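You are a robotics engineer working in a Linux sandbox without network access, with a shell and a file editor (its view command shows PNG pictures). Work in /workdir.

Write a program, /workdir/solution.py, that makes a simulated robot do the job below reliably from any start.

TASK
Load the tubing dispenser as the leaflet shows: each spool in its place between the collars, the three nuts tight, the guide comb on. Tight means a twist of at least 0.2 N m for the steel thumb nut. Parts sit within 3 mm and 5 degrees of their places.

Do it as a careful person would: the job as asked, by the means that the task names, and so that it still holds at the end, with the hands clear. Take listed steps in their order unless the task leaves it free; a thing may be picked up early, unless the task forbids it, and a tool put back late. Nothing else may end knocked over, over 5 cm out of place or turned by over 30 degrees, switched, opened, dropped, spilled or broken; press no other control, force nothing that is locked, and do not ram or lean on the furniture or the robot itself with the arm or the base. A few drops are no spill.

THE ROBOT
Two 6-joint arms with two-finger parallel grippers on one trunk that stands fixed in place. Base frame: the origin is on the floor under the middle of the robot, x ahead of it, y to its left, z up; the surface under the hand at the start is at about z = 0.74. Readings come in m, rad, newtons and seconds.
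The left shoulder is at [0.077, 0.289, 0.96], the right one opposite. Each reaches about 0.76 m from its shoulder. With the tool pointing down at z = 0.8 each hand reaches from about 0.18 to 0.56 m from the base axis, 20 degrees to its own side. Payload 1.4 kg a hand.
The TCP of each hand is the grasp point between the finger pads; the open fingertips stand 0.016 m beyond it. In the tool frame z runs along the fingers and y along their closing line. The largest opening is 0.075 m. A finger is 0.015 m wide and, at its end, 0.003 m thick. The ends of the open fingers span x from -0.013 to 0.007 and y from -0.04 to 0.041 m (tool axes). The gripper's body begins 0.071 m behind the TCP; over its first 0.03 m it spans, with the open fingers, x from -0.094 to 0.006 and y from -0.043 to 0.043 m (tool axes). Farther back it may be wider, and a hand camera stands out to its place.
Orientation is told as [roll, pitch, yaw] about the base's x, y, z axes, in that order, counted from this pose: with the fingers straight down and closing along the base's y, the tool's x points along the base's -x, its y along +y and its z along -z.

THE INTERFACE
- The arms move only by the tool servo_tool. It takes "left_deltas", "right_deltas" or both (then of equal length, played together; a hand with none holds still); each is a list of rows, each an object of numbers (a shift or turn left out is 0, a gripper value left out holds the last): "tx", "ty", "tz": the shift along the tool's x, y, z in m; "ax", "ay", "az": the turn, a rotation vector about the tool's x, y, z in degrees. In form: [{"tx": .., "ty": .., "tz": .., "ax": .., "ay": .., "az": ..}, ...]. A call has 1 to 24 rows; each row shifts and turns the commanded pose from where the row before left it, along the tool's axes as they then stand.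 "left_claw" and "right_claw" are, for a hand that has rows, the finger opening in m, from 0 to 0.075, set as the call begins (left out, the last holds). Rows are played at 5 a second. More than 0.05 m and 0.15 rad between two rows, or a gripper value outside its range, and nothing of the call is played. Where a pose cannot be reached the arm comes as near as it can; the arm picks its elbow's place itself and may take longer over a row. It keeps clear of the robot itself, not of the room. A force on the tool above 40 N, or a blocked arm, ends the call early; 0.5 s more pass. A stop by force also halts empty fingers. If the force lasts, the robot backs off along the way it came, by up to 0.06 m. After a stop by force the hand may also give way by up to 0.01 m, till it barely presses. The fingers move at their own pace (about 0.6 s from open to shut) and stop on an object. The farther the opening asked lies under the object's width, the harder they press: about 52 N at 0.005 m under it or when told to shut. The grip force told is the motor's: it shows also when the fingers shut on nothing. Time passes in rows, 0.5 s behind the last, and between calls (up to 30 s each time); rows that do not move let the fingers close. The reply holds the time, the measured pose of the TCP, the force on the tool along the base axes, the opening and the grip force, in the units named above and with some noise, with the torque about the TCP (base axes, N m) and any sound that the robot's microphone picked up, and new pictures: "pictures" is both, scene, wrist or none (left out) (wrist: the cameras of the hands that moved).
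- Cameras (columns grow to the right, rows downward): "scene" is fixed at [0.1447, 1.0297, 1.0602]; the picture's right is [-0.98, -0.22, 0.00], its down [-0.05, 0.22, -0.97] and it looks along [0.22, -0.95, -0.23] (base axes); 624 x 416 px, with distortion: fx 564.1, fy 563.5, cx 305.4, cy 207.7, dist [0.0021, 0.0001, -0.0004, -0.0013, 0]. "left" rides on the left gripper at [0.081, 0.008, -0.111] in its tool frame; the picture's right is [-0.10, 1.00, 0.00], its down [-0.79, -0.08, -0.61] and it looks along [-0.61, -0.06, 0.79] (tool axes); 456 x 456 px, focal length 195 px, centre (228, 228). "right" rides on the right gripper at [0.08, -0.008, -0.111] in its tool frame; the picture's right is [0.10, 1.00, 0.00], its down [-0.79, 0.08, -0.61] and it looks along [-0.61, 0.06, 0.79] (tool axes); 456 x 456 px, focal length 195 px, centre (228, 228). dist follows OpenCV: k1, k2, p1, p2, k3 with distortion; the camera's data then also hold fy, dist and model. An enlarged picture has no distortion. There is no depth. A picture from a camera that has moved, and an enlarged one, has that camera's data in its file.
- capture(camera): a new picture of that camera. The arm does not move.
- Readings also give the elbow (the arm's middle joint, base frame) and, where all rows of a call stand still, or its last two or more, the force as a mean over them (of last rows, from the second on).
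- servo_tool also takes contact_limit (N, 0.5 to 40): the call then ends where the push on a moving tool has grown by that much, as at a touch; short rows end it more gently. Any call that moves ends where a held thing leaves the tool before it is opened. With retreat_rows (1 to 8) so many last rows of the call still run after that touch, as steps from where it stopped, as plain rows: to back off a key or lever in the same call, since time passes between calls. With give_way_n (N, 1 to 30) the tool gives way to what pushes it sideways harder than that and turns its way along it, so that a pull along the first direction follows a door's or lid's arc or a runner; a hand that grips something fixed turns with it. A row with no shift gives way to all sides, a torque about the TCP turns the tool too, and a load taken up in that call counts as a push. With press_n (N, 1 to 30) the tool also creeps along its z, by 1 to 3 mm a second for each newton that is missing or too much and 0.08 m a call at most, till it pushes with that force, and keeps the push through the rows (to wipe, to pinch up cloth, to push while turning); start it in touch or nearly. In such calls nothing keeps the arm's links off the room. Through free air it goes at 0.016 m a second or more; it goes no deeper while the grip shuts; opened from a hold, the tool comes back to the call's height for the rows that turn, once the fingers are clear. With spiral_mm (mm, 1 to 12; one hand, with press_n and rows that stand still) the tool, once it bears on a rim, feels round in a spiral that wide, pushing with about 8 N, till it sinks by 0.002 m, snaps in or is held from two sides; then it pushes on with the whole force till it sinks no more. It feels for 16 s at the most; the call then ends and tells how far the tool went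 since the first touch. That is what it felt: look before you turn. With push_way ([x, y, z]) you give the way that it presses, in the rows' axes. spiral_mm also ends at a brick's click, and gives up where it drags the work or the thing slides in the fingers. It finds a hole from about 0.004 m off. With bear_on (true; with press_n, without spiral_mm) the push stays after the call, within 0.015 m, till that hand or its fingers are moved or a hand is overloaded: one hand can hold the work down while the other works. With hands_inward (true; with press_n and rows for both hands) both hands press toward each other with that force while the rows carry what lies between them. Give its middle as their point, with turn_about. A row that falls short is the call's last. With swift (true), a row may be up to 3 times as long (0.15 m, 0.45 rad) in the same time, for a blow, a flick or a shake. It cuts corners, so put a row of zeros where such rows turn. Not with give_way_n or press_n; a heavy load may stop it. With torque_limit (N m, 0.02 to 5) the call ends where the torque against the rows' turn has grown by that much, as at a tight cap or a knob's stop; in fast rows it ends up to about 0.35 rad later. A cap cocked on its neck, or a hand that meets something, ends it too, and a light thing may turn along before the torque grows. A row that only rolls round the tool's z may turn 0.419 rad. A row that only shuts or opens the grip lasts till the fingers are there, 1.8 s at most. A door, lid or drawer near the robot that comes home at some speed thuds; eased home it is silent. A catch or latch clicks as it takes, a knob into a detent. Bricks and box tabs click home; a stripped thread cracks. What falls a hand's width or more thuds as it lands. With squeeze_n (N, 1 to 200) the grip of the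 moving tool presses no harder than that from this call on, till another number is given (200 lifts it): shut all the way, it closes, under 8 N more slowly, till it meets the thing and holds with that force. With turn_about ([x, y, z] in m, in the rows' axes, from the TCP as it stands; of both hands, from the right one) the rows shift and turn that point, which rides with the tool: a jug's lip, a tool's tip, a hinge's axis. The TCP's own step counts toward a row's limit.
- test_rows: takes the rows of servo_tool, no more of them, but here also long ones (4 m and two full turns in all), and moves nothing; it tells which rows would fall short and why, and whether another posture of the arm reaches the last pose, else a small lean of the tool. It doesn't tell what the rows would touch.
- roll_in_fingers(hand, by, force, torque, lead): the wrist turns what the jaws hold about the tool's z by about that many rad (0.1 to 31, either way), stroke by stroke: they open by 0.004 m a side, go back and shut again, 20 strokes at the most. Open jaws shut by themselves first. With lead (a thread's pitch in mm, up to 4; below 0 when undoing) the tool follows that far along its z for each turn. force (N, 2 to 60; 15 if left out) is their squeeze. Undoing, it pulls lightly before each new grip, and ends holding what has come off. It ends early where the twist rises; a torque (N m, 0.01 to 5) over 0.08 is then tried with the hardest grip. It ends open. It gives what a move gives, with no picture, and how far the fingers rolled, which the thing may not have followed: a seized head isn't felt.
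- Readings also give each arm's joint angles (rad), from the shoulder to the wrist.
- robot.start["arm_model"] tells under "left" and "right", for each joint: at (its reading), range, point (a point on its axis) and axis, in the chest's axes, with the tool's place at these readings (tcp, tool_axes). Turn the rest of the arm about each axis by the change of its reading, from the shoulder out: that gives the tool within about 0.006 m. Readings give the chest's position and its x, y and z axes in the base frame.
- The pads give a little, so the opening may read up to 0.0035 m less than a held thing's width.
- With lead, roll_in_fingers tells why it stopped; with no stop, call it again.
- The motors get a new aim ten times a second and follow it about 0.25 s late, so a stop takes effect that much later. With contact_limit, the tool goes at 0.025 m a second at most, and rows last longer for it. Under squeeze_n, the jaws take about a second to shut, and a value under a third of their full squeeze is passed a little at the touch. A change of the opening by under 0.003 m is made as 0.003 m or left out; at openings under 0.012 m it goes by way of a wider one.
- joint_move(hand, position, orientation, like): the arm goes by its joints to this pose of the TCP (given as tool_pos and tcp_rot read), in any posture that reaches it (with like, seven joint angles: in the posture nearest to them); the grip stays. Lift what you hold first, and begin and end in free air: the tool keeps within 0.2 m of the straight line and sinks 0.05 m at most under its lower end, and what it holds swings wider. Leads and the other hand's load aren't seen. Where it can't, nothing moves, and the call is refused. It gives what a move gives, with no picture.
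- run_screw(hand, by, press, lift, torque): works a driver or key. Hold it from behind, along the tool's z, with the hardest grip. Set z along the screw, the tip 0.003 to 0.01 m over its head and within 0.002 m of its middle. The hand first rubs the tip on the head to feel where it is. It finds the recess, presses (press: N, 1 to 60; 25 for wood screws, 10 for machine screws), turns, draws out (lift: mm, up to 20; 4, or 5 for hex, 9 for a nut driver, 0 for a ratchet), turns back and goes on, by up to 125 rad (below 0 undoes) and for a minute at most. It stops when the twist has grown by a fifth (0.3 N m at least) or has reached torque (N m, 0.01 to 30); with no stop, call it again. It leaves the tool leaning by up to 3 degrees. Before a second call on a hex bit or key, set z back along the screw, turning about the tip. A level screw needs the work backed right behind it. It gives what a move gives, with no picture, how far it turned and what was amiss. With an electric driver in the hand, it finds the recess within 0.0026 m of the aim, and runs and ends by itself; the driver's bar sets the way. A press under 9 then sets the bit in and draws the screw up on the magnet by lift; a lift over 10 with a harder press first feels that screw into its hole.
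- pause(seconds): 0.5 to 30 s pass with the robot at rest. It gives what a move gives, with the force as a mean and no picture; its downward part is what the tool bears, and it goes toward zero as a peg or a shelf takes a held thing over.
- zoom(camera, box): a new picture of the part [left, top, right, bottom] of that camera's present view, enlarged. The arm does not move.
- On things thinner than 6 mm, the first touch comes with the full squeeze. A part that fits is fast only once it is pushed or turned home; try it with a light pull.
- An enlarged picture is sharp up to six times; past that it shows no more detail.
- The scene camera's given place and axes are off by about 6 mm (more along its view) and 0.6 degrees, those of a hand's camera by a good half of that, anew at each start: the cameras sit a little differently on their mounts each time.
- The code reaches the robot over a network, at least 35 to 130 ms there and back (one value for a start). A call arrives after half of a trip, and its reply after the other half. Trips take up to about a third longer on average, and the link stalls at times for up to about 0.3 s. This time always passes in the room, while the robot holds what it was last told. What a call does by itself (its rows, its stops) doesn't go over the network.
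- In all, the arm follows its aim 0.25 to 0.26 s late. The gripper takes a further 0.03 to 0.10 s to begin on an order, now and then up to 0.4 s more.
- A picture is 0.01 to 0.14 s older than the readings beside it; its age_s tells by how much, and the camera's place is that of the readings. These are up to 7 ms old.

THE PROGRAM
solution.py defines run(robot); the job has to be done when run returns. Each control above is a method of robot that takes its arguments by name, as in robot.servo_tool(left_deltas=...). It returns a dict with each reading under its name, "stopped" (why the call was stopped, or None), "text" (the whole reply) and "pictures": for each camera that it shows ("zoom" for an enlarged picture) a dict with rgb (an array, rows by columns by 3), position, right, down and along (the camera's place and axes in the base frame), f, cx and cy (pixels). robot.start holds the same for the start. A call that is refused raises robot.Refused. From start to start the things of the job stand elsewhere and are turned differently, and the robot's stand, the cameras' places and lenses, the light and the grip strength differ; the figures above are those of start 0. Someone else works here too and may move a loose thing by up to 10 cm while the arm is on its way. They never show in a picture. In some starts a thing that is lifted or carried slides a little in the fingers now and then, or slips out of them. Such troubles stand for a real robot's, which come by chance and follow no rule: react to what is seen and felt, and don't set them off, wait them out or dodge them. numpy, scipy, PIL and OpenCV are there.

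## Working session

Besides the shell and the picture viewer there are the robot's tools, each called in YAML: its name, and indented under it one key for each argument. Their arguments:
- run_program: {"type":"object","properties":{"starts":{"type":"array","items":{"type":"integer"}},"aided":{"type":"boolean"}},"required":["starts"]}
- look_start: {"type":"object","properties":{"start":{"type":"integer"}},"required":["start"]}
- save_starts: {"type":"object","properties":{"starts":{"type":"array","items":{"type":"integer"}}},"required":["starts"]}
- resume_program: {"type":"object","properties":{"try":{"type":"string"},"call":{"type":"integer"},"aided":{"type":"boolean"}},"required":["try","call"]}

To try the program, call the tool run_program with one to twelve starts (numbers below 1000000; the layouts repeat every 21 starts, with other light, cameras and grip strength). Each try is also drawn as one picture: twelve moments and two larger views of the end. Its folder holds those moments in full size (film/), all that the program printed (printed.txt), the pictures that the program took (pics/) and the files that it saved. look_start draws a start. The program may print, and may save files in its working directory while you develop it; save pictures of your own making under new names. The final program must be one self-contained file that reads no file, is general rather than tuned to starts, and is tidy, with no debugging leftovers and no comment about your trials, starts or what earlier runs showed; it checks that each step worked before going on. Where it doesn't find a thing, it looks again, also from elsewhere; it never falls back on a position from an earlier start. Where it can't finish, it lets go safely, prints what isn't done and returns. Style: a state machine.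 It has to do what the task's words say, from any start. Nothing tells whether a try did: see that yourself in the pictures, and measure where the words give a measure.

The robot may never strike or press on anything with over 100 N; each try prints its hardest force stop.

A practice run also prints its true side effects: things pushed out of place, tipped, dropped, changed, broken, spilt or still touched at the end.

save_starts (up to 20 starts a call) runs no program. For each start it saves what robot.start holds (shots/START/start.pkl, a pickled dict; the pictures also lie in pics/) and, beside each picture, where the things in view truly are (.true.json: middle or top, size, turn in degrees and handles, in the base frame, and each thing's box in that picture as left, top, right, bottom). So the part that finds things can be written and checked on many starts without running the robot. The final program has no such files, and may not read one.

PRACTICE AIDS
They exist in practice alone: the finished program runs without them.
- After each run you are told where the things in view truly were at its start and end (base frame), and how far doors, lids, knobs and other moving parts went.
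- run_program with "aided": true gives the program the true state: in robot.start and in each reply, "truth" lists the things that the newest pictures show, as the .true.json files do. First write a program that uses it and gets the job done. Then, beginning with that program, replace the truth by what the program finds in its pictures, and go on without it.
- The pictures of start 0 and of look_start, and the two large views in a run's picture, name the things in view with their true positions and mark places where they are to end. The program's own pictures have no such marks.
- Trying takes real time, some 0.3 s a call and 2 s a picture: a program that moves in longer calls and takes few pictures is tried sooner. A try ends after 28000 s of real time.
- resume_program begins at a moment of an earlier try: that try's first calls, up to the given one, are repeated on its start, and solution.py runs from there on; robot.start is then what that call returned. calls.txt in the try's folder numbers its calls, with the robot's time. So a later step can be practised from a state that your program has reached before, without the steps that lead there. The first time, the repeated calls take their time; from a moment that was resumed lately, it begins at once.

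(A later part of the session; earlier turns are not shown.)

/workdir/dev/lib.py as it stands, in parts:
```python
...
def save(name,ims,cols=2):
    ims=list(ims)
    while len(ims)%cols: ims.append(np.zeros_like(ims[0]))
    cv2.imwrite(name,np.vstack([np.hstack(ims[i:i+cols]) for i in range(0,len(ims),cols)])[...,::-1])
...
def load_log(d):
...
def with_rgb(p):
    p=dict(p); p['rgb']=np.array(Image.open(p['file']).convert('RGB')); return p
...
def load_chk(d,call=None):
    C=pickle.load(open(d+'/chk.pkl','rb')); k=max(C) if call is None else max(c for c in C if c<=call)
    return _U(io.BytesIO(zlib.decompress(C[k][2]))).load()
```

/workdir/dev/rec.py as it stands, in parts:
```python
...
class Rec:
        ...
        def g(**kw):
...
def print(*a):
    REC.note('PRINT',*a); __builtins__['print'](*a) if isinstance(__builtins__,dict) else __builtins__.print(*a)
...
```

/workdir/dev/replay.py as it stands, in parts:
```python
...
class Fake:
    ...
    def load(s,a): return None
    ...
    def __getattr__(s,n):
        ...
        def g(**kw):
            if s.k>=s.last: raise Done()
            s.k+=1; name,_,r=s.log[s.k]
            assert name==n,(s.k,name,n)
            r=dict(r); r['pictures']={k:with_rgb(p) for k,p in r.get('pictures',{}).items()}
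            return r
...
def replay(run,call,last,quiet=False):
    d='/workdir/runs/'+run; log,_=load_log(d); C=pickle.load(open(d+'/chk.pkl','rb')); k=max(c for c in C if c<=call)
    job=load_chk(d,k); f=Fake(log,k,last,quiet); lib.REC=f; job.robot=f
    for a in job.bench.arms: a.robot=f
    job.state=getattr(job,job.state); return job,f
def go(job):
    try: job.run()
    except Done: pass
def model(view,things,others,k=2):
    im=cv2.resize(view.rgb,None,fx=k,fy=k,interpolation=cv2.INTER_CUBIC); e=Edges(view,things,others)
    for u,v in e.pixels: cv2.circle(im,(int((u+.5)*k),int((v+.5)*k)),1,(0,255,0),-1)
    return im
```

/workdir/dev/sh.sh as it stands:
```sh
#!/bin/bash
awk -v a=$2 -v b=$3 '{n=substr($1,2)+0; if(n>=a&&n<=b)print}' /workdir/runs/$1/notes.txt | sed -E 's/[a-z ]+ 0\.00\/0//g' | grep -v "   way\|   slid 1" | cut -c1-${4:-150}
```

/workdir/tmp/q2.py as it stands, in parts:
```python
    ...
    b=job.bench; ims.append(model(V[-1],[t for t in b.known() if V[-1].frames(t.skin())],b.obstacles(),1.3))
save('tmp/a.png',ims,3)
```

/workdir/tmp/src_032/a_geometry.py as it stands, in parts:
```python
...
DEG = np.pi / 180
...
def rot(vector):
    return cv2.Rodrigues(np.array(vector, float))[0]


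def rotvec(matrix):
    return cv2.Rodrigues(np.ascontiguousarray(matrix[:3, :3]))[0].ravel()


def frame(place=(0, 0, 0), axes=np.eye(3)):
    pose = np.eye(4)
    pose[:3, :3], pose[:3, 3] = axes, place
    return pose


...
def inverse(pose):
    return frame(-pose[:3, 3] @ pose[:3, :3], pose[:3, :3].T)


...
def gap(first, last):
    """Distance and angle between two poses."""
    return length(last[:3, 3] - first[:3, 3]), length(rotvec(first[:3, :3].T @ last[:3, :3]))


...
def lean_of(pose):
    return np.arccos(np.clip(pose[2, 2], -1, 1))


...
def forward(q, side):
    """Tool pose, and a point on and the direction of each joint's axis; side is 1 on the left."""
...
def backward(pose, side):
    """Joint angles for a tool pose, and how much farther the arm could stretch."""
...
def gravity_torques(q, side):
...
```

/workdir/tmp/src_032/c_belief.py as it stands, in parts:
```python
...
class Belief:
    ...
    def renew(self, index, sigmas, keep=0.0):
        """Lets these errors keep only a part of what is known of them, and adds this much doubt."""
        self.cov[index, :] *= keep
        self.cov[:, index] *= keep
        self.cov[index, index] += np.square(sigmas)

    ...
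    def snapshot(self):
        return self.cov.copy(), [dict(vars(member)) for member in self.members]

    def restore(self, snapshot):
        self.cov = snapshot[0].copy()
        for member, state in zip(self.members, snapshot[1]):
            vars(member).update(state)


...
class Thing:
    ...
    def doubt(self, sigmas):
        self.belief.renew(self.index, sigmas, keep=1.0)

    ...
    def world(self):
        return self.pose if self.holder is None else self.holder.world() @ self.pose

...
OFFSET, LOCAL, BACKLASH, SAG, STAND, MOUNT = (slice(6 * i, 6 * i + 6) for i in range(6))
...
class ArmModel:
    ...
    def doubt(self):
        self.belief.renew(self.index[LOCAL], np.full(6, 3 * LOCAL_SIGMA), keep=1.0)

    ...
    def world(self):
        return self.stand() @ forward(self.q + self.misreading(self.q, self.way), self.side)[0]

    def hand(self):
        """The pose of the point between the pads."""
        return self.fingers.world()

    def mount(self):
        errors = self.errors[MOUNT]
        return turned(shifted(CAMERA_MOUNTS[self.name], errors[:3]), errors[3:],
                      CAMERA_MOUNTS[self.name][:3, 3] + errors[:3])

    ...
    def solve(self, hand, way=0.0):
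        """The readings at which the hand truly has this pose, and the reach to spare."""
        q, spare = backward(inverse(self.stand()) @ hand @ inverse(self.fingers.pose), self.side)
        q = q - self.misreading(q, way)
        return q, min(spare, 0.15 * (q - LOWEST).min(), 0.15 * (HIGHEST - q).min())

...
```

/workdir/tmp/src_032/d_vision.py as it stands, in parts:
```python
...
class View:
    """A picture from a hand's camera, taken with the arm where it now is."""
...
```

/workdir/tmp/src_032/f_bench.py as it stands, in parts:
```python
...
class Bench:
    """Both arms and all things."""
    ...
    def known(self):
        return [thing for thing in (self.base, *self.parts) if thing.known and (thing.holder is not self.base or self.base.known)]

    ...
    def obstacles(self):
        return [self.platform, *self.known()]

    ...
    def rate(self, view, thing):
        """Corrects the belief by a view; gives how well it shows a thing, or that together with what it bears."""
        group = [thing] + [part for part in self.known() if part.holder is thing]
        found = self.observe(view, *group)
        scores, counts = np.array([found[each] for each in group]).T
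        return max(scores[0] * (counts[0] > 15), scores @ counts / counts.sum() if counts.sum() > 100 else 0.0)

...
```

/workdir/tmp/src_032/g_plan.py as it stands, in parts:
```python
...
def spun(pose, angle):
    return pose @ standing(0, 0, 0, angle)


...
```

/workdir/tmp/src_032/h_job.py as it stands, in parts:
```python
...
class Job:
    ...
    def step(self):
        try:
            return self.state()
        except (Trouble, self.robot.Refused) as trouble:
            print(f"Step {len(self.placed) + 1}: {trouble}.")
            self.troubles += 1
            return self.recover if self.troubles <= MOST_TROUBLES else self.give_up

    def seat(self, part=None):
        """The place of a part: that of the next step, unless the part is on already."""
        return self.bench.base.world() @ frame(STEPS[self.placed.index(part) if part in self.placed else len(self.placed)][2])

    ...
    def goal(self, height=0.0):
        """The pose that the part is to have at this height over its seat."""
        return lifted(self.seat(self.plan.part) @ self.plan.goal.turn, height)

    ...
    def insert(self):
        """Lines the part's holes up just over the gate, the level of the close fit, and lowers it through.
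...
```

```bash
cd /workdir; cat > tmp/r39.py <<'E'
import sys; sys.path.insert(0,'dev')
from replay import *
import lib
job,f=replay('032_start39',480,491); go(job)
b=job.bench; arm=job.plan.arm; part=job.plan.part
log,_=load_log('runs/032_start39')
view=View(arm,with_rgb(log[492][2]['pictures']['zoom']))
ims=[model(view,b.known(),b.obstacles())]
print('q',arm.q,'before',np.delete(log[482][2]['right_joint angles'],2),np.delete(log[486][2]['right_joint angles'],2))
s=b.belief.snapshot()
print(b.rate(view,part)); ims.append(model(view,b.known(),b.obstacles()))
for k in (1,3):
    b.belief.restore(s)
    for _ in range(k*k): arm.doubt()
    print(b.rate(view,part), arm.errors[LOCAL]/DEG); ims.append(model(view,b.known(),b.obstacles()))
save('tmp/a.png',[cv2.resize(i,(700,700)) for i in ims],2)
E
python3 tmp/r39.py | tail -12
```

```text
[479]    way (0, 21, 1) 0.006
[481]    confirm base [69.]
[482]    confirm nut [97.55]
[482]    slid 1 [0.25 0.04]
[483]    land [ 0.04 -1.4 ] high [1.47]
[485]    land [-0.19  0.14] high [0.88]
[486]    sunk -0.09628575867817561 [-0.84  0.1 ] [5.3, 2.5, 1.9]
[488]    pulled -0.4586963137367655 2.094598373162837 [0.0, -0.1, -1.9]Traceback (most recent call last):
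  File "/workdir/tmp/r39.py", line 9, in <module>
    print('q',arm.q,'before',np.delete(log[482][2]['right_joint angles'],2),np.delete(log[486][2]['right_joint angles'],2))
                                       ~~~~~~~~~~~^^^^^^^^^^^^^^^^^^^^^^
KeyError: 'right_joint angles'
```

View /workdir/tmp/a.png

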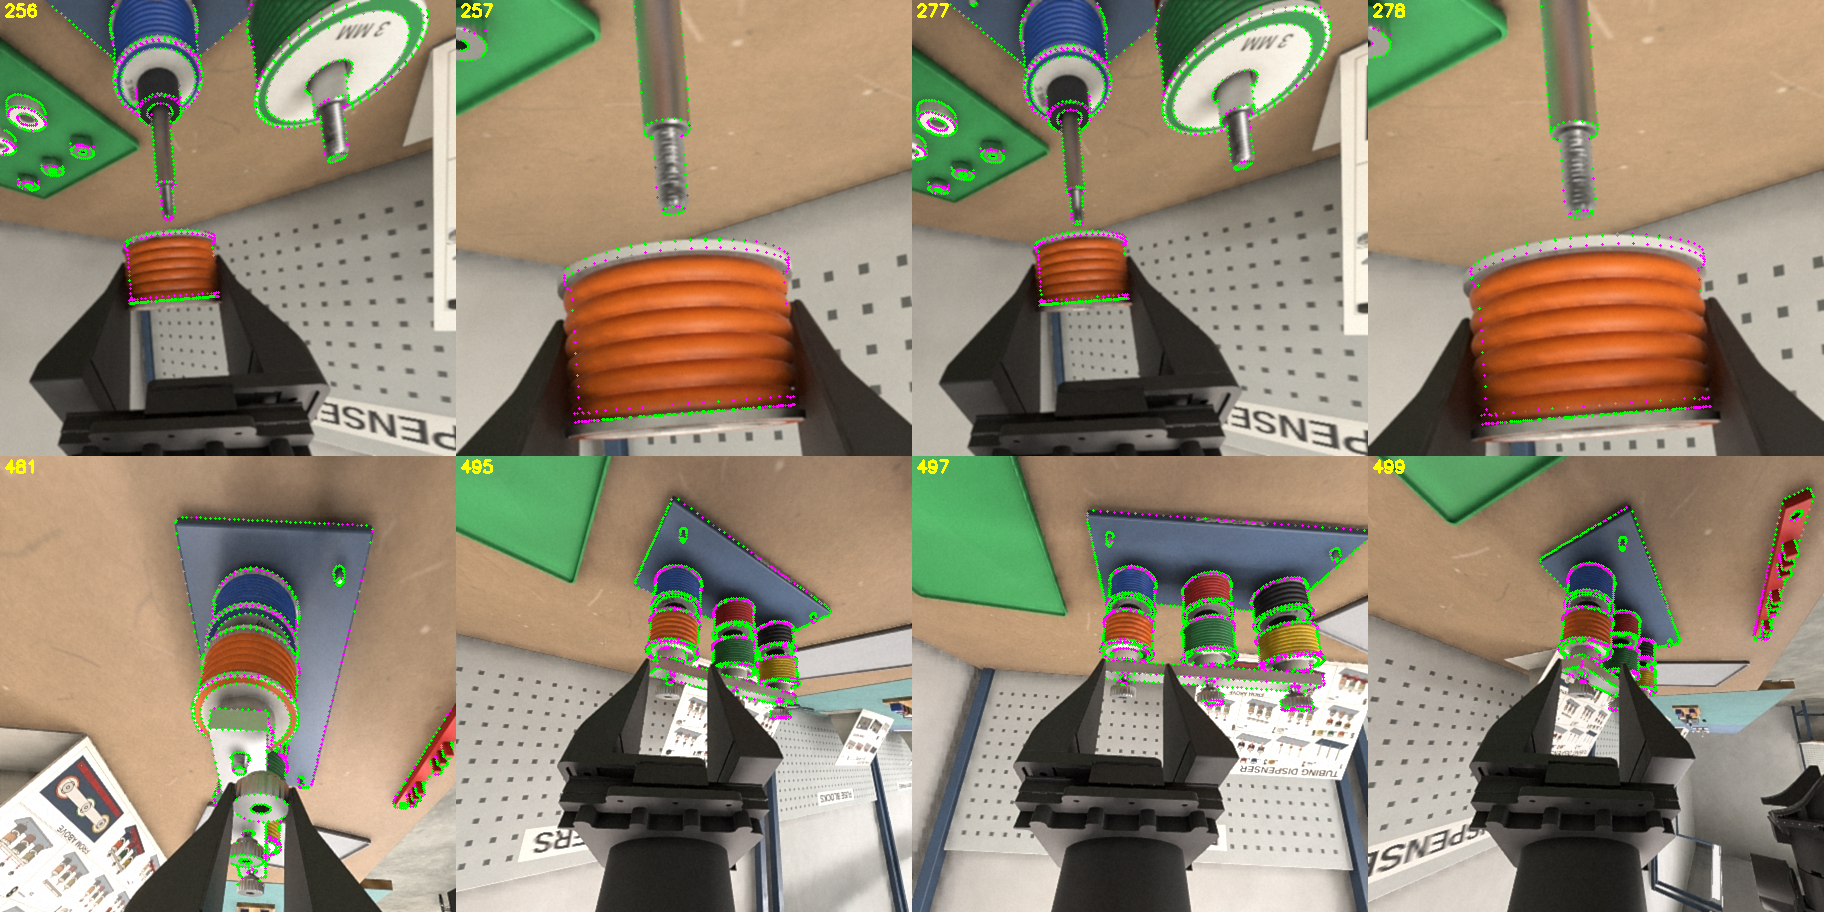

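```bash
cd /workdir; sed -i "s/log\[482\]/log[483]/; s/(700,700)/(500,500)/; s/for i in ims\],2)/for i in ims],4)/" tmp/r39.py; python3 tmp/r39.py | tail -4
```

```text
q [0.54 1.02 0.53 1.31 1.99 1.11] before [ 0.41  0.94  0.7   1.19  1.19 -1.04] [ 0.41  0.9   0.78  1.12  1.19 -1.02]
0.2543391902510556
0.691381663245177 [-0.13  0.15  0.69  0.88 -0.28 -0.  ]
0.912448848216604 [ 0.09 -0.13  0.78  1.34 -0.4  -0.19]
```

View /workdir/tmp/a.png

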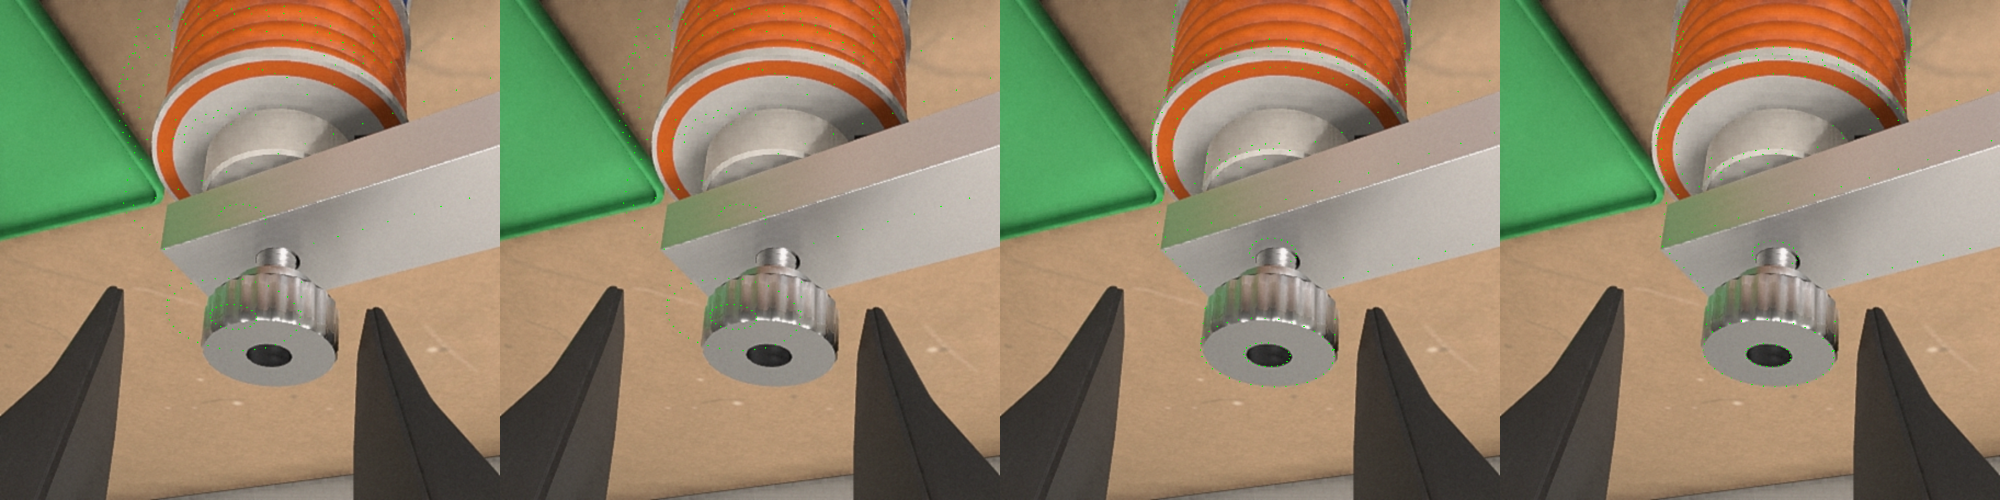

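```bash
cd /workdir; nproc; free -g | head -2; cat > tmp/inn.py <<'E'
# innovations of hand relative to base at each confirm, by replay from checkpoints
import os; os.environ['OMP_NUM_THREADS']=os.environ['OPENBLAS_NUM_THREADS']='1'
import sys; sys.path.insert(0,'dev')
from replay import *
import lib
cv2.setNumThreads(1)
run=sys.argv[1]; d='runs/'+run; C=pickle.load(open(d+'/chk.pkl','rb')); log,_=load_log(d)
out=[]
_c=Bench.confirm
def conf(self,arm,thing,*a,**k):
    rel=lambda: inverse(self.base.world())@arm.hand()
    b=rel(); r=_c(self,arm,thing,*a,**k); c=rel()
    out.append((lib.REC.k,cur,arm.name,thing.kind,r,(c[:3,3]-b[:3,3])*1000,arm.q.copy(),backward(forward(arm.q,arm.side)[0],arm.side)[1]*1000))
    return r
Bench.confirm=conf
ks=sorted(C)
for k,nx in zip(ks,ks[1:]+[len(log)-1]):
    if C[k][0] in('start_nut','gauge_nut','carry') and C[k][1]>=16:
        job=load_chk(d,k); f=Fake(log,k,min(nx,k+8),True); lib.REC=f; job.robot=f
        for a in job.bench.arms: a.robot=f
        job.state=getattr(job,job.state)
        try:
            while job.state is not None and job.state.__name__!='choose':
                cur=job.state.__name__; job.state=job.step()
        except (Done,AssertionError): pass
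pickle.dump(out,open('tmp/inn_%s.pkl'%run,'wb'))
E
time (for r in runs/032_*; do python3 tmp/inn.py $(basename $r) > /dev/null & done; wait); python3 - <<'E'
import pickle,glob,numpy as np
np.set_printoptions(precision=1,suppress=True,linewidth=200)
for f in sorted(glob.glob('tmp/inn_032*.pkl')):
    o=pickle.load(open(f,'rb'))
    print(f[12:-4],' '.join('%s%s(%.1f,%.1f,%.1f|%.0f)'%(a[0],'' if r else '!',*d,sp) for k,s,a,kind,r,d,q,sp in o if s=='check' and kind=='nut'),' carry:',' '.join('%.1f|%.0f'%(np.linalg.norm(d),sp) for k,s,a,kind,r,d,q,sp in o if s=='carry'))
E
```

```text
2
               total        used        free      shared  buff/cache   available
Mem:               3           0           3           0           0           3
start0 r(1.1,-0.4,0.3|29) r(0.6,-0.6,0.1|31) r(0.6,-0.9,0.0|88)  carry: 2.4|13 0.3|35 0.9|91
start10 r(0.7,-0.4,-0.1|16) r(0.2,-0.5,-0.1|29) r(-0.1,-0.1,-0.2|78)  carry: 0.8|16 0.6|35 0.5|82 0.4|179
start15 l(0.9,1.1,-0.4|184) r(0.9,-0.3,0.3|14) r(0.6,-0.2,-0.4|53)  carry: 1.4|186 0.8|12 0.7|52
start18 r(1.4,-0.0,0.6|10) r(0.5,-0.7,-1.1|14) r!(0.0,0.0,0.0|4)  carry: 1.4|21 1.2|22 1.1|23
start23 r(0.8,-0.6,0.5|6) r(-0.8,0.5,1.0|8) r(0.1,-0.3,0.6|8)  carry: 1.2|13 1.2|8 0.6|10 0.2|95
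start30 l(0.3,0.2,-0.2|42) r(0.2,0.9,-0.5|41) r(1.3,-0.1,0.5|16)  carry: 0.5|39 1.8|6 1.4|19 1.4|180
start37 r(0.4,-0.2,1.0|12) r(0.8,-0.7,0.8|19) r(0.6,-0.9,0.5|5)  carry: 1.4|9 1.1|24 1.2|10 0.2|91
start39 r(2.6,-1.3,-0.7|12) r(0.7,-0.7,-0.3|16) r!(0.0,0.0,0.0|5)  carry: 1.0|23 1.2|24 0.8|24
start7 r(0.2,-0.9,-0.0|27) r(0.2,-0.5,-0.3|83) r(0.2,-0.4,-0.2|114)  carry: 0.8|29 0.6|81 0.7|123 0.8|168
start9 l(-0.1,0.1,-0.1|42) r(1.0,-0.0,0.2|15) r(0.9,0.7,0.6|19)  carry: 0.2|40 2.4|9 1.0|8 15.5|8 0.7|184
real	1m23.905s
user	2m39.191s
sys	0m3.975s
```

```bash
cd /workdir; cat > tmp/r39.py <<'E'
import sys; sys.path.insert(0,'dev')
from replay import *
import lib
job,f=replay('032_start39',480,491,True); go(job)
b=job.bench; arm=job.plan.arm; part=job.plan.part
log,_=load_log('runs/032_start39')
view=View(arm,with_rgb(log[492][2]['pictures']['zoom']))
print('torques',gravity_torques(arm.q,arm.side))
s=b.belief.snapshot(); h0=arm.hand()
for j in range(6):
    b.belief.restore(s); sig=np.zeros(6); sig[j]=1.5*DEG
    b.belief.renew(arm.index[LOCAL],sig,keep=1.0)
    print(j,'%.2f'%b.rate(view,b.base), arm.errors[LOCAL]/DEG, (arm.hand()[:3,3]-h0[:3,3])*1000, rotvec(arm.hand()[:3,:3]@h0[:3,:3].T)/DEG)
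b.belief.restore(s); b.belief.renew(arm.index[LOCAL],np.full(6,1.5*DEG),keep=1.0)
print('all %.2f'%b.rate(view,b.base), arm.errors[LOCAL]/DEG, (arm.hand()[:3,3]-h0[:3,3])*1000, rotvec(arm.hand()[:3,:3]@h0[:3,:3].T)/DEG)
for k in range(485,492):
    r=log[k][2]; q=np.delete(r['right_joint angles'],2); p=forward(q,-1)[0]
    print(k,q,(r['right_tool_pos']-p[:3,3])*1000,r['right_force'],r['right_moment'],r['right_elbow'], r['clock'])
E
python3 tmp/r39.py; dev/sh.sh 032_start9 440 500 130 | grep -n -i -B3 -A12 "does not get" | head -40
```

```text
torques [ 0.   11.98  5.04  0.38 -0.21  0.  ]
0 0.20 [-1.59 -0.19 -0.21 -0.18  0.01  0.03] [  8.17 -11.82   3.01] [ 0.34 -0.6  -1.69]
1 0.32 [-0.35  1.53  0.05  0.08  0.14 -0.01] [  0.15  -4.42 -13.43] [-1.01  1.35 -0.4 ]
2 0.60 [ 0.   -0.19  1.75  0.15 -0.02 -0.01] [-5.47 -3.17 -6.55] [-0.86  1.52  0.05]
3 0.58 [ 0.15  0.25  0.13  1.68 -0.1   0.  ] [-7.48 -2.51 -3.67] [-0.96  1.86  0.19]
4 0.28 [ 0.   -0.14 -0.17 -0.15  3.69  0.03] [ 6.48 -8.54  4.5 ] [-2.84 -2.33 -0.8 ]
5 0.28 [ 0.05  0.19  0.19  0.15 -0.03 -6.38] [-4.25 -4.56 -2.58] [-2.48  2.15  5.87]
all 0.61 [-0.44 -0.3   1.14  1.09 -1.54  0.73] [-6.93 -3.19 -3.87] [ 0.57  2.25 -0.85]
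485 [ 0.41  0.92  0.73  1.17  1.19 -1.03] [ 0.27 -0.52  0.17] [5.0, 1.8, 2.0] [-0.04, 0.01, 0.01] [0.272, -0.209, 1.1199] 724.0
486 [ 0.41  0.9   0.78  1.12  1.19 -1.02] [ 0.07 -0.15  0.42] [5.3, 2.5, 1.9] [-0.09, 0.29, -0.04] [0.269, -0.2099, 1.123] 725.4
487 [0.54 0.96 0.68 1.2  1.99 1.1 ] [-0.36  0.2  -0.03] [-7.0, -4.5, -2.5] [0.16, -0.28, 0.01] [0.2631, -0.1791, 1.1108] 729.6
488 [0.54 1.   0.6  1.25 1.99 1.11] [ 0.19 -0.45  0.07] [0.0, -0.1, -1.9] [0.15, -0.11, 0.02] [0.267, -0.1761, 1.103] 731.0
489 [0.54 0.99 0.62 1.24 1.99 1.11] [-0.35  0.44 -0.1 ] [5.6, 3.9, 1.9] [-0.02, 0.14, 0.01] [0.2662, -0.176, 1.1059] 732.1
490 [0.54 0.99 0.62 1.23 1.99 1.11] [-0.46  0.47 -0.26] [3.7, 2.7, 0.8] [0.0, 0.04, 0.03] [0.2659, -0.1769, 1.106] 733.1
491 [0.54 1.02 0.53 1.31 2.   1.11] [-0.2   0.62 -0.31] [-4.4, -3.2, -1.3] [0.0, -0.04, 0.03] [0.27, -0.174, 1.0981] 734.2
```

```bash
cd /workdir; cat > tmp/drift.py <<'E'
import sys; sys.path.insert(0,'dev')
from lib import *
for run in sys.argv[1:]:
    log,_=load_log('runs/'+run); last={}; mount={}; D=[]
    def pose(r,n):
        ro=r[n+'_tcp_rot']; return frame(r[n+'_tool_pos'],rot((0,0,ro[2]))@rot((0,ro[1],0))@rot((ro[0],0,0))@np.diag([-1.,1,-1]))
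    def cam(p): return frame(p['position'],np.array([p['right'],p['down'],p['along']]).T)
    for n in ('left','right'): mount[n]=inverse(pose(log[0][2],n))@cam(log[0][2]['pictures'][n])
    for k,(nm,kw,r) in enumerate(log):
        if not isinstance(r,dict): continue
        if 'left_tool_pos' in r: last=r
        if nm in('zoom','capture'):
            n=kw['camera']; p=list(r['pictures'].values())[0]
            t=cam(p)@inverse(mount[n]); g=gap(t,pose(last,n)); D.append((k,g[0]*1000,g[1]/DEG))
    D=np.array(D); print(run,'median %.2f 90%% %.2f'%tuple(np.percentile(D[:,1],(50,90))),[(int(k),round(a,1),round(b,1)) for k,a,b in D.tolist() if a>1.0])
print([k for k in log[492][2]],{k:v for k,v in log[492][2]['pictures']['zoom'].items()})
E
python3 tmp/drift.py 032_start{0,7,9,10,15,18,23,30,37,39}
```

```text
032_start0 median 0.60 90% 1.05 [(26, 1.0, 0.2), (38, 1.2, 0.2), (57, 1.3, 0.0), (76, 1.1, 0.0), (94, 1.0, 0.1), (100, 1.5, 0.1), (130, 1.1, 0.1), (208, 1.2, 0.1), (210, 1.1, 0.1), (320, 1.4, 0.1), (323, 1.2, 0.3), (631, 1.4, 0.1), (632, 1.2, 0.1), (633, 1.2, 0.1), (640, 1.5, 0.1), (642, 1.2, 0.2), (646, 1.1, 0.1), (693, 1.0, 0.1), (707, 1.3, 0.1), (709, 1.1, 0.2), (713, 1.1, 0.2), (719, 1.0, 0.2), (748, 1.1, 0.1), (754, 1.2, 0.2), (774, 1.2, 0.2), (780, 1.3, 0.2), (786, 1.1, 0.2)]
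032_start7 median 0.73 90% 1.18 [(7, 1.1, 0.1), (49, 1.2, 0.3), (92, 1.0, 0.1), (95, 1.1, 0.2), (97, 1.0, 0.2), (101, 1.1, 0.1), (121, 1.0, 0.1), (122, 1.0, 0.1), (196, 1.0, 0.1), (205, 1.1, 0.2), (207, 1.2, 0.2), (213, 1.1, 0.1), (233, 1.1, 0.2), (234, 1.0, 0.2), (240, 1.2, 0.2), (271, 1.2, 0.2), (299, 2.2, 0.2), (301, 1.6, 0.2), (305, 1.9, 0.3), (307, 1.5, 0.2), (308, 1.6, 0.2), (320, 1.4, 0.3), (332, 1.2, 0.3), (333, 1.2, 0.3), (367, 1.2, 0.2), (380, 1.1, 0.3), (381, 1.0, 0.3), (393, 1.0, 0.1), (483, 1.1, 0.2), (514, 1.1, 0.1), (515, 1.0, 0.1), (581, 1.0, 0.2), (595, 1.1, 0.1), (604, 1.6, 0.2), (605, 1.6, 0.2), (609, 1.5, 0.3), (614, 1.6, 0.3), (616, 1.1, 0.3), (630, 1.3, 0.3), (636, 1.1, 0.3), (641, 1.6, 0.3), (643, 1.4, 0.3), (647, 1.6, 0.3)]
032_start9 median 0.79 90% 1.29 [(26, 1.1, 0.1), (57, 1.2, 0.1), (63, 1.0, 0.0), (65, 1.4, 0.1), (66, 1.4, 0.1), (70, 1.4, 0.1), (76, 1.0, 0.0), (80, 1.2, 0.1), (82, 1.3, 0.1), (86, 1.4, 0.0), (88, 1.3, 0.1), (96, 1.2, 0.1), (151, 1.1, 0.1), (164, 1.1, 0.1), (172, 1.2, 0.1), (185, 1.0, 0.1), (187, 1.3, 0.0), (191, 1.2, 0.1), (193, 1.3, 0.1), (194, 1.2, 0.1), (198, 1.2, 0.0), (202, 1.4, 0.1), (206, 1.2, 0.1), (210, 1.3, 0.0), (211, 1.3, 0.1), (223, 1.2, 0.1), (232, 1.2, 0.1), (234, 1.1, 0.0), (235, 1.2, 0.0), (241, 1.0, 0.1), (360, 1.2, 0.0), (362, 1.3, 0.1), (366, 1.4, 0.1), (375, 1.1, 0.1), (386, 1.0, 0.1), (387, 1.0, 0.1), (395, 2.2, 0.1), (401, 1.3, 0.1), (405, 1.1, 0.3), (407, 1.3, 0.2), (411, 1.2, 0.2), (413, 1.2, 0.2), (414, 1.2, 0.2), (422, 1.4, 0.1), (446, 1.1, 0.0), (452, 1.2, 0.1), (453, 1.5, 0.1), (457, 1.2, 0.1), (485, 1.3, 0.0), (487, 1.0, 0.0), (491, 1.2, 0.2), (493, 1.5, 0.1), (494, 1.5, 0.1), (510, 3.7, 0.5), (516, 1.6, 0.1), (524, 1.2, 0.1), (527, 1.8, 0.2), (529, 1.1, 0.1), (533, 1.1, 0.1), (535, 1.4, 0.1), (536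, 1.4, 0.1), (544, 1.2, 0.1), (545, 6.4, 1.3), (559, 1.2, 0.0), (712, 1.0, 0.1), (713, 1.0, 0.1)]
032_start10 median 0.75 90% 1.11 [(56, 1.1, 0.1), (57, 1.1, 0.1), (72, 1.1, 0.1), (74, 1.3, 0.1), (75, 1.3, 0.1), (109, 1.1, 0.0), (190, 1.2, 0.1), (198, 1.2, 0.1), (199, 1.2, 0.1), (205, 1.2, 0.1), (208, 1.1, 0.1), (223, 1.2, 0.0), (234, 1.1, 0.2), (235, 1.2, 0.1), (245, 1.1, 0.1), (316, 1.1, 0.0), (317, 1.1, 0.0), (332, 1.0, 0.1), (334, 1.2, 0.0), (335, 1.2, 0.0), (359, 1.0, 0.1), (365, 1.1, 0.1), (371, 1.1, 0.0), (372, 1.1, 0.1), (380, 1.2, 0.1), (384, 1.1, 0.0), (392, 1.1, 0.1), (393, 1.1, 0.1), (408, 1.2, 0.1), (410, 1.5, 0.1), (416, 1.1, 0.1), (417, 1.1, 0.1), (440, 1.1, 0.1), (441, 1.1, 0.1), (449, 1.1, 0.2), (567, 1.0, 0.1), (653, 1.0, 0.0)]
032_start15 median 0.44 90% 0.68 [(85, 1.0, 0.1), (272, 2.0, 0.2), (329, 1.5, 0.2)]
032_start18 median 1.00 90% 1.41 [(5, 1.1, 0.1), (11, 1.2, 0.1), (13, 1.1, 0.1), (28, 1.2, 0.1), (29, 1.1, 0.1), (37, 1.2, 0.2), (41, 1.7, 0.2), (43, 1.4, 0.1), (49, 1.4, 0.1), (51, 1.0, 0.1), (52, 1.0, 0.1), (58, 1.5, 0.1), (62, 1.1, 0.2), (89, 1.0, 0.1), (98, 1.2, 0.1), (101, 1.1, 0.1), (109, 1.4, 0.1), (110, 1.4, 0.2), (116, 1.0, 0.1), (121, 1.2, 0.1), (125, 1.2, 0.1), (127, 1.6, 0.1), (128, 1.6, 0.1), (138, 1.7, 0.1), (144, 1.1, 0.2), (150, 1.0, 0.1), (152, 1.2, 0.1), (153, 1.2, 0.1), (159, 1.4, 0.1), (173, 1.1, 0.1), (205, 1.5, 0.4), (215, 1.2, 0.1), (216, 1.2, 0.1), (225, 1.0, 0.2), (233, 1.2, 0.1), (234, 1.2, 0.1), (240, 1.3, 0.1), (245, 1.1, 0.1), (249, 1.1, 0.1), (251, 1.3, 0.1), (252, 1.3, 0.1), (260, 1.5, 0.1), (272, 1.5, 0.2), (273, 1.6, 0.2), (279, 1.3, 0.2), (287, 1.3, 0.1), (291, 1.2, 0.0), (299, 1.2, 0.1), (303, 1.1, 0.2), (305, 1.1, 0.1), (309, 1.3, 0.1), (317, 1.0, 0.1), (318, 1.0, 0.1), (324, 1.1, 0.1), (328, 1.0, 0.1), (338, 1.2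, 0.2), (382, 1.0, 0.2), (385, 1.2, 0.2), (391, 1.6, 0.1), (394, 3.7, 0.5), (410, 1.3, 0.2), (415, 1.2, 0.1), (423, 1.0, 0.1), (425, 1.4, 0.2), (426, 1.3, 0.1), (447, 1.0, 0.1), (453, 1.4, 0.2), (454, 1.4, 0.2), (467, 1.0, 0.1), (482, 2.9, 0.4), (489, 1.1, 0.1), (516, 1.0, 0.1), (517, 1.1, 0.1), (546, 1.1, 0.1), (547, 1.1, 0.1), (550, 1.1, 0.1), (551, 1.1, 0.1)]
032_start23 median 0.60 90% 0.93 [(5, 1.0, 0.1), (22, 1.1, 0.2), (26, 1.2, 0.1), (57, 1.0, 0.1), (113, 1.2, 0.2), (237, 1.2, 0.1), (339, 1.1, 0.2), (392, 1.5, 0.2), (420, 1.0, 0.0), (424, 1.0, 0.1), (447, 1.5, 0.2), (580, 1.0, 0.2)]
032_start30 median 0.64 90% 1.13 [(26, 1.1, 0.1), (57, 1.0, 0.1), (146, 2.3, 0.2), (176, 1.1, 0.0), (179, 1.1, 0.0), (196, 1.4, 0.2), (315, 1.1, 0.0), (317, 1.2, 0.0), (323, 1.0, 0.1), (324, 1.2, 0.1), (333, 1.1, 0.1), (352, 1.6, 0.0), (354, 1.4, 0.2), (360, 1.0, 0.2), (361, 1.1, 0.2), (371, 1.6, 0.2), (410, 1.1, 0.1), (430, 1.1, 0.1), (440, 1.1, 0.1), (461, 3.5, 0.4), (465, 1.2, 0.2), (473, 1.2, 0.1), (478, 1.1, 0.0), (484, 1.2, 0.1), (485, 1.2, 0.0), (495, 1.1, 0.1), (497, 1.7, 0.2), (525, 1.1, 0.2), (556, 1.1, 0.1), (557, 1.4, 0.2), (632, 1.3, 0.2), (633, 1.4, 0.2), (750, 1.1, 0.1)]
032_start37 median 1.09 90% 1.45 [(5, 1.2, 0.1), (41, 1.4, 0.1), (43, 1.2, 0.1), (47, 1.2, 0.1), (49, 1.3, 0.1), (50, 1.2, 0.1), (56, 1.1, 0.1), (59, 1.1, 0.2), (61, 1.2, 0.1), (67, 1.5, 0.1), (68, 1.4, 0.1), (72, 1.1, 0.1), (74, 1.3, 0.1), (78, 1.3, 0.1), (80, 1.3, 0.1), (84, 1.5, 0.1), (92, 1.4, 0.1), (124, 1.1, 0.1), (133, 1.2, 0.3), (144, 1.1, 0.1), (145, 1.5, 0.2), (159, 1.1, 0.1), (161, 1.4, 0.1), (165, 1.3, 0.1), (167, 1.3, 0.1), (168, 1.2, 0.1), (176, 1.3, 0.1), (179, 1.3, 0.1), (181, 1.3, 0.1), (185, 1.2, 0.1), (187, 1.2, 0.1), (188, 1.1, 0.1), (194, 1.2, 0.1), (197, 1.4, 0.1), (203, 1.0, 0.1),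 (205, 1.3, 0.1), (206, 1.3, 0.1), (214, 1.0, 0.1), (273, 1.3, 0.2), (277, 1.5, 0.1), (279, 1.3, 0.1), (285, 1.4, 0.1), (287, 1.4, 0.1), (288, 1.4, 0.1), (296, 1.4, 0.1), (299, 1.2, 0.1), (301, 1.4, 0.1), (305, 1.1, 0.1), (307, 1.3, 0.2), (308, 1.4, 0.1), (312, 1.6, 0.1), (316, 1.4, 0.1), (320, 1.5, 0.1), (324, 1.4, 0.1), (328, 1.1, 0.1), (330, 1.6, 0.1), (336, 1.4, 0.2), (339, 1.1, 0.1), (341, 1.8, 0.2), (347, 1.1, 0.1), (348, 1.2, 0.1), (356, 1.1, 0.1), (362, 1.1, 0.1), (376, 1.3, 0.1), (378, 1.5, 0.1), (382, 1.2, 0.1), (384, 3.0, 0.3), (385, 2.9, 0.3), (403, 1.7, 0.2), (407, 1.2, 0.1), (409, 1.2, 0.1), (413, 1.4, 0.1), (415, 1.5, 0.1), (416, 1.3, 0.1), (426, 1.3, 0.1), (429, 1.2, 0.1), (431, 1.4, 0.1), (435, 1.4, 0.1), (437, 1.4, 0.1), (438, 1.4, 0.1), (446, 1.1, 0.2), (455, 1.2, 0.1), (457, 1.3, 0.1), (458, 1.2, 0.1), (618, 1.0, 0.2), (645, 1.6, 0.1), (646, 1.6, 0.1), (672, 2.3, 0.3), (673, 2.1, 0.2), (700, 1.2, 0.1), (701, 1.2, 0.1)]
032_start39 median 0.66 90% 1.14 [(25, 1.0, 0.1), (48, 1.5, 0.1), (49, 1.5, 0.1), (55, 1.4, 0.0), (58, 1.0, 0.1), (64, 1.1, 0.1), (73, 1.2, 0.1), (84, 1.1, 0.1), (85, 1.0, 0.1), (91, 1.1, 0.1), (160, 1.2, 0.1), (161, 1.1, 0.1), (167, 1.1, 0.1), (256, 1.7, 0.1), (257, 1.6, 0.1), (258, 1.6, 0.1), (325, 1.0, 0.1), (333, 1.0, 0.1), (340, 1.1, 0.0), (344, 1.2, 0.1), (348, 1.1, 0.1), (350, 1.1, 0.1), (356, 1.1, 0.0), (395, 2.3, 0.0), (397, 1.5, 0.1), (401, 1.2, 0.1), (403, 2.1, 0.1), (404, 2.6, 0.3), (418, 1.4, 0.1), (421, 1.1, 0.1), (423, 1.0, 0.0), (427, 1.1, 0.0), (429, 1.5, 0.0), (430, 1.5, 0.0), (450, 1.2, 0.1), (455, 1.3, 0.1), (462, 1.2, 0.0), (481, 1.1, 0.1), (482, 1.2, 0.1), (499, 1.1, 0.1), (540, 1.4, 0.1), (546, 1.1, 0.1), (560, 1.0, 0.0), (581, 1.5, 0.1), (618, 1.1, 0.1)]
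['stopped', 'text', '3.68 times; it has an f, cx and cy of its own', 'truth', 'pictures'] {'position': array([0.43, 0.01, 0.98]), 'right': array([0.5 , 0.87, 0.03]), 'down': array([ 0.33, -0.22,  0.92]), 'along': array([ 0.8 , -0.45, -0.4 ]), 'f': 718.6, 'cx': 239.0, 'cy': 356.7, 'age_s': 0.049, 'file': 'runs/032_start39/pics/541_zoom.png'}
```

```bash
cd /workdir; cat > tmp/drift.py <<'E'
import sys; sys.path.insert(0,'dev')
from lib import *
def pose(r,n):
    ro=r[n+'_tcp_rot']; return frame(r[n+'_tool_pos'],rot((0,0,ro[2]))@rot((0,ro[1],0))@rot((ro[0],0,0))@np.diag([-1.,1,-1]))
def cam(p): return frame(p['position'],np.array([p['right'],p['down'],p['along']]).T)
for run in sys.argv[1:]:
    log,_=load_log('runs/'+run); last={}; D={'left':[],'right':[]}
    for k,(nm,kw,r) in enumerate(log):
        if not isinstance(r,dict): continue
        if 'left_tool_pos' in r: last=r
        if nm in('zoom','capture'):
            n=kw['camera']; p=list(r['pictures'].values())[0]
            D[n].append((k,inverse(pose(last,n))@cam(p),pose(last,n)))
    for n in D:
        P=np.array([m[:3,3] for k,m,t in D[n]]); R0=D[n][0][1][:3,:3]; A=np.array([rotvec(R0.T@m[:3,:3]) for k,m,t in D[n]]); 
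        mount=frame(np.median(P,0),R0@rot(np.median(A,0)))
        E=np.array([(t@m@inverse(mount))[:3,3]-t[:3,3] for k,m,t in D[n]])*1000
        s=inverse(pose(log[0][2],n))@cam(log[0][2]['pictures'][n])
        print(run,n,'mount',mount[:3,3]*1000,'start-mount',(s[:3,3]-mount[:3,3])*1000,rotvec(mount[:3,:3].T@s[:3,:3])*1000,'tcp err mean',E.mean(0),'mad',np.median(np.abs(E),0)*1.48,'ang',np.median(np.abs(A-np.median(A,0)),0)*1480, 'n>1.5:',(np.linalg.norm(E,axis=1)>1.5).sum(),'of',len(E))
np.set_printoptions(precision=6)
print(log[492][2]['pictures']['zoom']['position'],log[492][2]['pictures']['zoom']['right'])
E
python3 tmp/drift.py 032_start{0,9,15,37,39}
```

```text
032_start0 left mount [  80.11    8.39 -110.39] start-mount [-0.33 -0.18 -0.18] [-0.19  1.23  0.49] tcp err mean [ 0.17  0.1  -0.07] mad [0.24 0.38 0.31] ang [0.74 0.92 0.56] n>1.5: 0 of 126
032_start0 right mount [  81.03   -7.64 -110.03] start-mount [-0.55 -0.06 -0.01] [ 1.53  0.21 -1.09] tcp err mean [-0.06  0.04 -0.01] mad [0.26 0.25 0.25] ang [0.79 0.83 0.85] n>1.5: 2 of 96
032_start9 left mount [  81.04    8.38 -110.77] start-mount [ 0.01 -0.11  0.54] [-0.97  0.58  1.21] tcp err mean [-0.12  0.12 -0.03] mad [0.37 0.26 0.2 ] ang [0.78 0.97 0.78] n>1.5: 0 of 120
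032_start9 right mount [  81.41   -8.18 -110.17] start-mount [-0.92 -0.16  0.43] [-0.36  0.11  0.18] tcp err mean [ 0.02 -0.06 -0.01] mad [0.29 0.2  0.25] ang [0.77 0.78 0.54] n>1.5: 2 of 87
032_start15 left mount [  80.56    8.3  -110.68] start-mount [-0.    0.33  0.16] [-0.58 -0.44  0.01] tcp err mean [ 0.01  0.13 -0.02] mad [0.3  0.24 0.17] ang [0.87 0.81 0.67] n>1.5: 1 of 111
032_start15 right mount [  80.93   -7.91 -110.27] start-mount [-0.28  0.17  0.05] [-0.15 -1.67 -0.03] tcp err mean [-0.07 -0.08 -0.05] mad [0.24 0.24 0.17] ang [0.82 0.78 0.94] n>1.5: 0 of 121
032_start37 left mount [  80.91    8.48 -110.74] start-mount [-0.42 -0.09  0.18] [ 0.06  0.82 -1.14] tcp err mean [-0.09  0.14 -0.04] mad [0.32 0.26 0.22] ang [1.   0.95 0.78] n>1.5: 2 of 78
032_start37 right mount [  81.38   -8.13 -110.35] start-mount [-1.05  0.04  0.6 ] [-0.04  0.31 -1.23] tcp err mean [-0.04  0.03 -0.03] mad [0.27 0.22 0.17] ang [0.8  0.98 0.59] n>1.5: 1 of 92
032_start39 left mount [  80.98    7.4  -110.69] start-mount [-0.02  0.11  0.03] [0.24 0.11 0.04] tcp err mean [-0.1  -0.07 -0.  ] mad [0.25 0.26 0.16] ang [0.74 0.88 0.54] n>1.5: 3 of 95
032_start39 right mount [  80.77   -8.06 -109.86] start-mount [-0.72  0.32 -0.17] [ 0.5   0.5  -0.34] tcp err mean [ 0.09 -0.04 -0.07] mad [0.33 0.27 0.21] ang [0.8  0.95 0.51] n>1.5: 2 of 146
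[0.4291 0.01   0.9822] [0.4988 0.8662 0.0275]
```

```bash
cd /workdir; cat > tmp/r39b.py <<'E'
import sys; sys.path.insert(0,'dev')
from replay import *
import lib
for run,first,last in (('032_start39',485,491),):
    job,f=replay(run,first,last,True); b=job.bench; arm=job.plan.arm
    rd=arm.read; seat=job.seat(); hold=inverse(arm.hand())@job.plan.part.world()
    def read(r):
        rd(r); print(f.k,((arm.hand()@hold)[:3,3]-seat[:3,3])*1000,arm.q,(arm.aim-arm.q)*1000,r['right_force'])
    arm.read=read; go(job)
E
python3 tmp/r39b.py; grep -n "check 18" -A8 runs/032_start18/notes.txt | cut -c1-150; dev/sh.sh 032_start9 505 560 130 | grep -v "fit " | head -50
```

```text
486 [ 0.84 -0.1   7.4 ] [ 0.4   0.9   0.78  1.12  1.19 -1.02] [ -3.54   2.44 -62.09  46.75  -6.96  -2.73] [5.3, 2.5, 1.9]
487 [1.45 1.02 7.04] [0.54 0.96 0.68 1.2  1.99 1.1 ] [ -138.41   -66.15   102.16   -80.29  -807.74 -2123.62] [-7.0, -4.5, -2.5]
488 [2.87 2.19 9.14] [0.54 1.   0.6  1.25 1.99 1.11] [  3.07 -12.67  54.05 -25.56   8.14   5.78] [0.0, -0.1, -1.9]
489 [2.61 1.68 8.46] [0.54 0.99 0.62 1.24 1.99 1.11] [  3.37   2.77 -18.07  21.32   6.68  -0.04] [5.6, 3.9, 1.9]
490 [3.21 2.04 8.45] [0.54 0.99 0.62 1.23 1.99 1.11] [  3.23 -20.38   3.18  -9.86   6.73  -0.02] [3.7, 2.7, 0.8]
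491 [ 1.34  1.67 15.54] [0.54 1.02 0.53 1.31 1.99 1.11] [  1.25 -53.76  92.56 -81.02   4.76  -0.16] [-4.4, -3.2, -1.3]
669:[481] == check 18
670-[482]    fit nut 0.16/61 | spool 0.11/95 white 0.34/24 bar 0.13/55
671-[482]    confirm nut [16.]
672-[482]    way (0, 15, 1) 0.02
673-[484]    fit base 0.89/93 brass collar 0.00/0 brass collar 0.00/0 brass collar 0.00/0 spool 0.66/148 spool 0.66/152 spool 0.58/205 spacer 0.00/0 s
674-[484]    confirm base [88.8]
675-[485]    fit nut 0.95/61 | white 0.10/13
676-[485]    confirm nut [94.9]
677-[485] == choose 19
[505]    land [-0.4 -0.1] high [0.7]
[505] == start_nut 17
[506]    sunk 0.32 [-1.4 -1.2] [3.7, 2.6, 0.2]
[508]    pulled 0.37 15.64 [4.7, 6.3, 1.0]
[509] == insert 17
[510]    confirm nut [98.1]
[511]    land [0.  0.2] high [3.3]
[513]    land [-1.7 -0.4] high [1.9]
[515]    land [ 0.1 -0.8] high [1.4]
[516]    confirm nut [95.9]
[517]    land [-0.2 -0.2] high [-0.9]
[517] == start_nut 17
[518]    sunk -0.58 [-0.2  0.6] [3.2, -0.4, 4.3]
[520]    pulled -1.11 1.07 [-2.1, -3.7, -3.2]
[521] == release 17
[523] == check 17
[524]    confirm nut [86.3]
[524] == choose 18
[524] == approach 18 nut right tilt 40 merit 1.10 seat  lean 0 0.00
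[527]    confirm nut [89.4]
[529]    confirm nut [94.8]
[530]    land [ 1.4 -0.2] high [-1.7]
[530] == pick 18
[533]    confirm nut [97.2]
[533] == carry 18
[535]    confirm base [87.2]
[535] == insert 18
[536]    confirm nut [85.5]
[537]    land [ 2.8 -0.3] high [0.9]
[539]    land [-3.3 -1.8] high [5.3]
[541]    land [-3.1 -1.5] high [14.1]
[541] PRINT Step 19: the right hand does not get to its goal.
[541] == recover 18
[542] == search 18
[542] == carry 18
[544]    confirm base [18.  85.3]
[544] == insert 18
[545]    confirm nut [93.1]
[546]    land [-5.6 -3.9] high [7.1]
[548]    land [1.3 0.2] high [1.4]
[550]    land [1.3 1. ] high [-0.8]
[552]    land [ 0.4 -0.1] high [-0.3]
[552] == start_nut 18
[553]    sunk 0.23 [0.7 0.1] [4.0, 1.5, 2.9]
[555]    pulled -1.20 0.79 [-2.0, -3.2, -4.1]
[556] == release 18
[558] == check 18
[559]    confirm nut [88.9]
[559] == choose 19
[559] == reach_nut 19
```

```bash
cd /workdir; cat > tmp/rideoff.py <<'E'
import sys; sys.path.insert(0,'dev')
from lib import *
import re
rows=[]
for d in sorted(glob.glob('runs/03[12]_*')+glob.glob('runs/028_*')):
    C=pickle.load(open(d+'/chk.pkl','rb')); lines=open(d+'/notes.txt').read().split('\n')
    offs=[int(l[1:l.index(']')]) for l in lines if 'STOPPED' in l and 'left the tool' in l]
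    ks=sorted(C)
    for k,nx in zip(ks,ks[1:]+[10**5]):
        if C[k][0]=='gauge_nut':
            n=sum(1 for l in lines if l.startswith('[') and 'stroke' in l and k<int(l[1:l.index(']')])<=nx)
            off=sum(k<o<=nx for o in offs)
            if n or off:
                try: job=load_chk(d,k)
                except Exception as e: continue
                p=job.plan; sp=[p.arm.solve(spun(job.goal(),-a)@p.grasp.hand)[1]*1000 for a in np.linspace(0,p.goal.sweep,5)]
                dev=[[float(x) for x in re.findall(r'-?\d+\.\d*',l.split('[')[2])] for l in lines if l.startswith('[') and 'stroke' in l and k<int(l[1:l.index(']')])<=nx]
                rows.append((d[5:],k,p.arm.name[0],180-lean_of(p.grasp.hand)/DEG,p.goal.sweep/DEG,sp[0],sp[-1],n,off,np.array(dev)))
for r in rows:
    if r[8]: print(r[0],r[1],r[2],'tilt %.0f sweep %.0f spare %.0f %.0f strokes %d'%r[3:8],r[9][-4:].tolist())
for lo,hi in ((0,12),(12,22),(22,32),(32,42),(42,70)):
    R=[r for r in rows if lo<=r[3]<hi]; print('tilt',lo,hi,sum(r[7] for r in R),sum(r[8] for r in R))
for lo,hi in ((0,8),(8,15),(15,30),(30,60),(60,300)):
    R=[r for r in rows if lo<=min(r[5:7])<hi]; print('spare',lo,hi,sum(r[7] for r in R),sum(r[8] for r in R))
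E
python3 tmp/rideoff.py
```

```text
031_start15 508 l tilt 25 sweep 120 spare 102 102 strokes 6 [[-0.9, -0.3, -0.6], [-1.3, -0.7, 0.1], [-0.8, -0.2, -0.5], [-0.2, 1.2, 0.3]]
031_start15 530 r tilt 35 sweep 120 spare 19 20 strokes 0 []
031_start16 649 r tilt 50 sweep 120 spare 18 14 strokes 0 []
031_start4 577 r tilt 25 sweep 120 spare 79 83 strokes 1 [[-0.3, 0.7, -2.3]]
032_start0 543 l tilt 25 sweep 120 spare 71 71 strokes 6 [[-0.1, -0.1, -0.1], [-0.2, 0.1, -0.7], [-0.7, -0.5, -0.4], [0.3, 0.7, 0.2]]
032_start0 565 r tilt 25 sweep 120 spare 100 96 strokes 1 [[0.7, -0.3, -0.6]]
032_start10 596 r tilt 25 sweep 120 spare 89 88 strokes 7 [[0.6, 0.6, -1.7], [0.7, 0.7, -0.8], [1.0, 1.1, -0.4], [-0.0, -0.6, -1.1]]
032_start15 506 l tilt 25 sweep 120 spare 102 101 strokes 8 [[-0.4, -0.5, -0.3], [0.4, 0.8, 0.1], [-0.1, 0.8, -0.3], [0.3, 0.7, 0.7]]
tilt 0 12 0 0
tilt 12 22 0 0
tilt 22 32 986 6
tilt 32 42 72 1
tilt 42 70 178 1
spare 0 8 0 0
spare 8 15 110 1
spare 15 30 343 1
spare 30 60 211 0
spare 60 300 572 6
```

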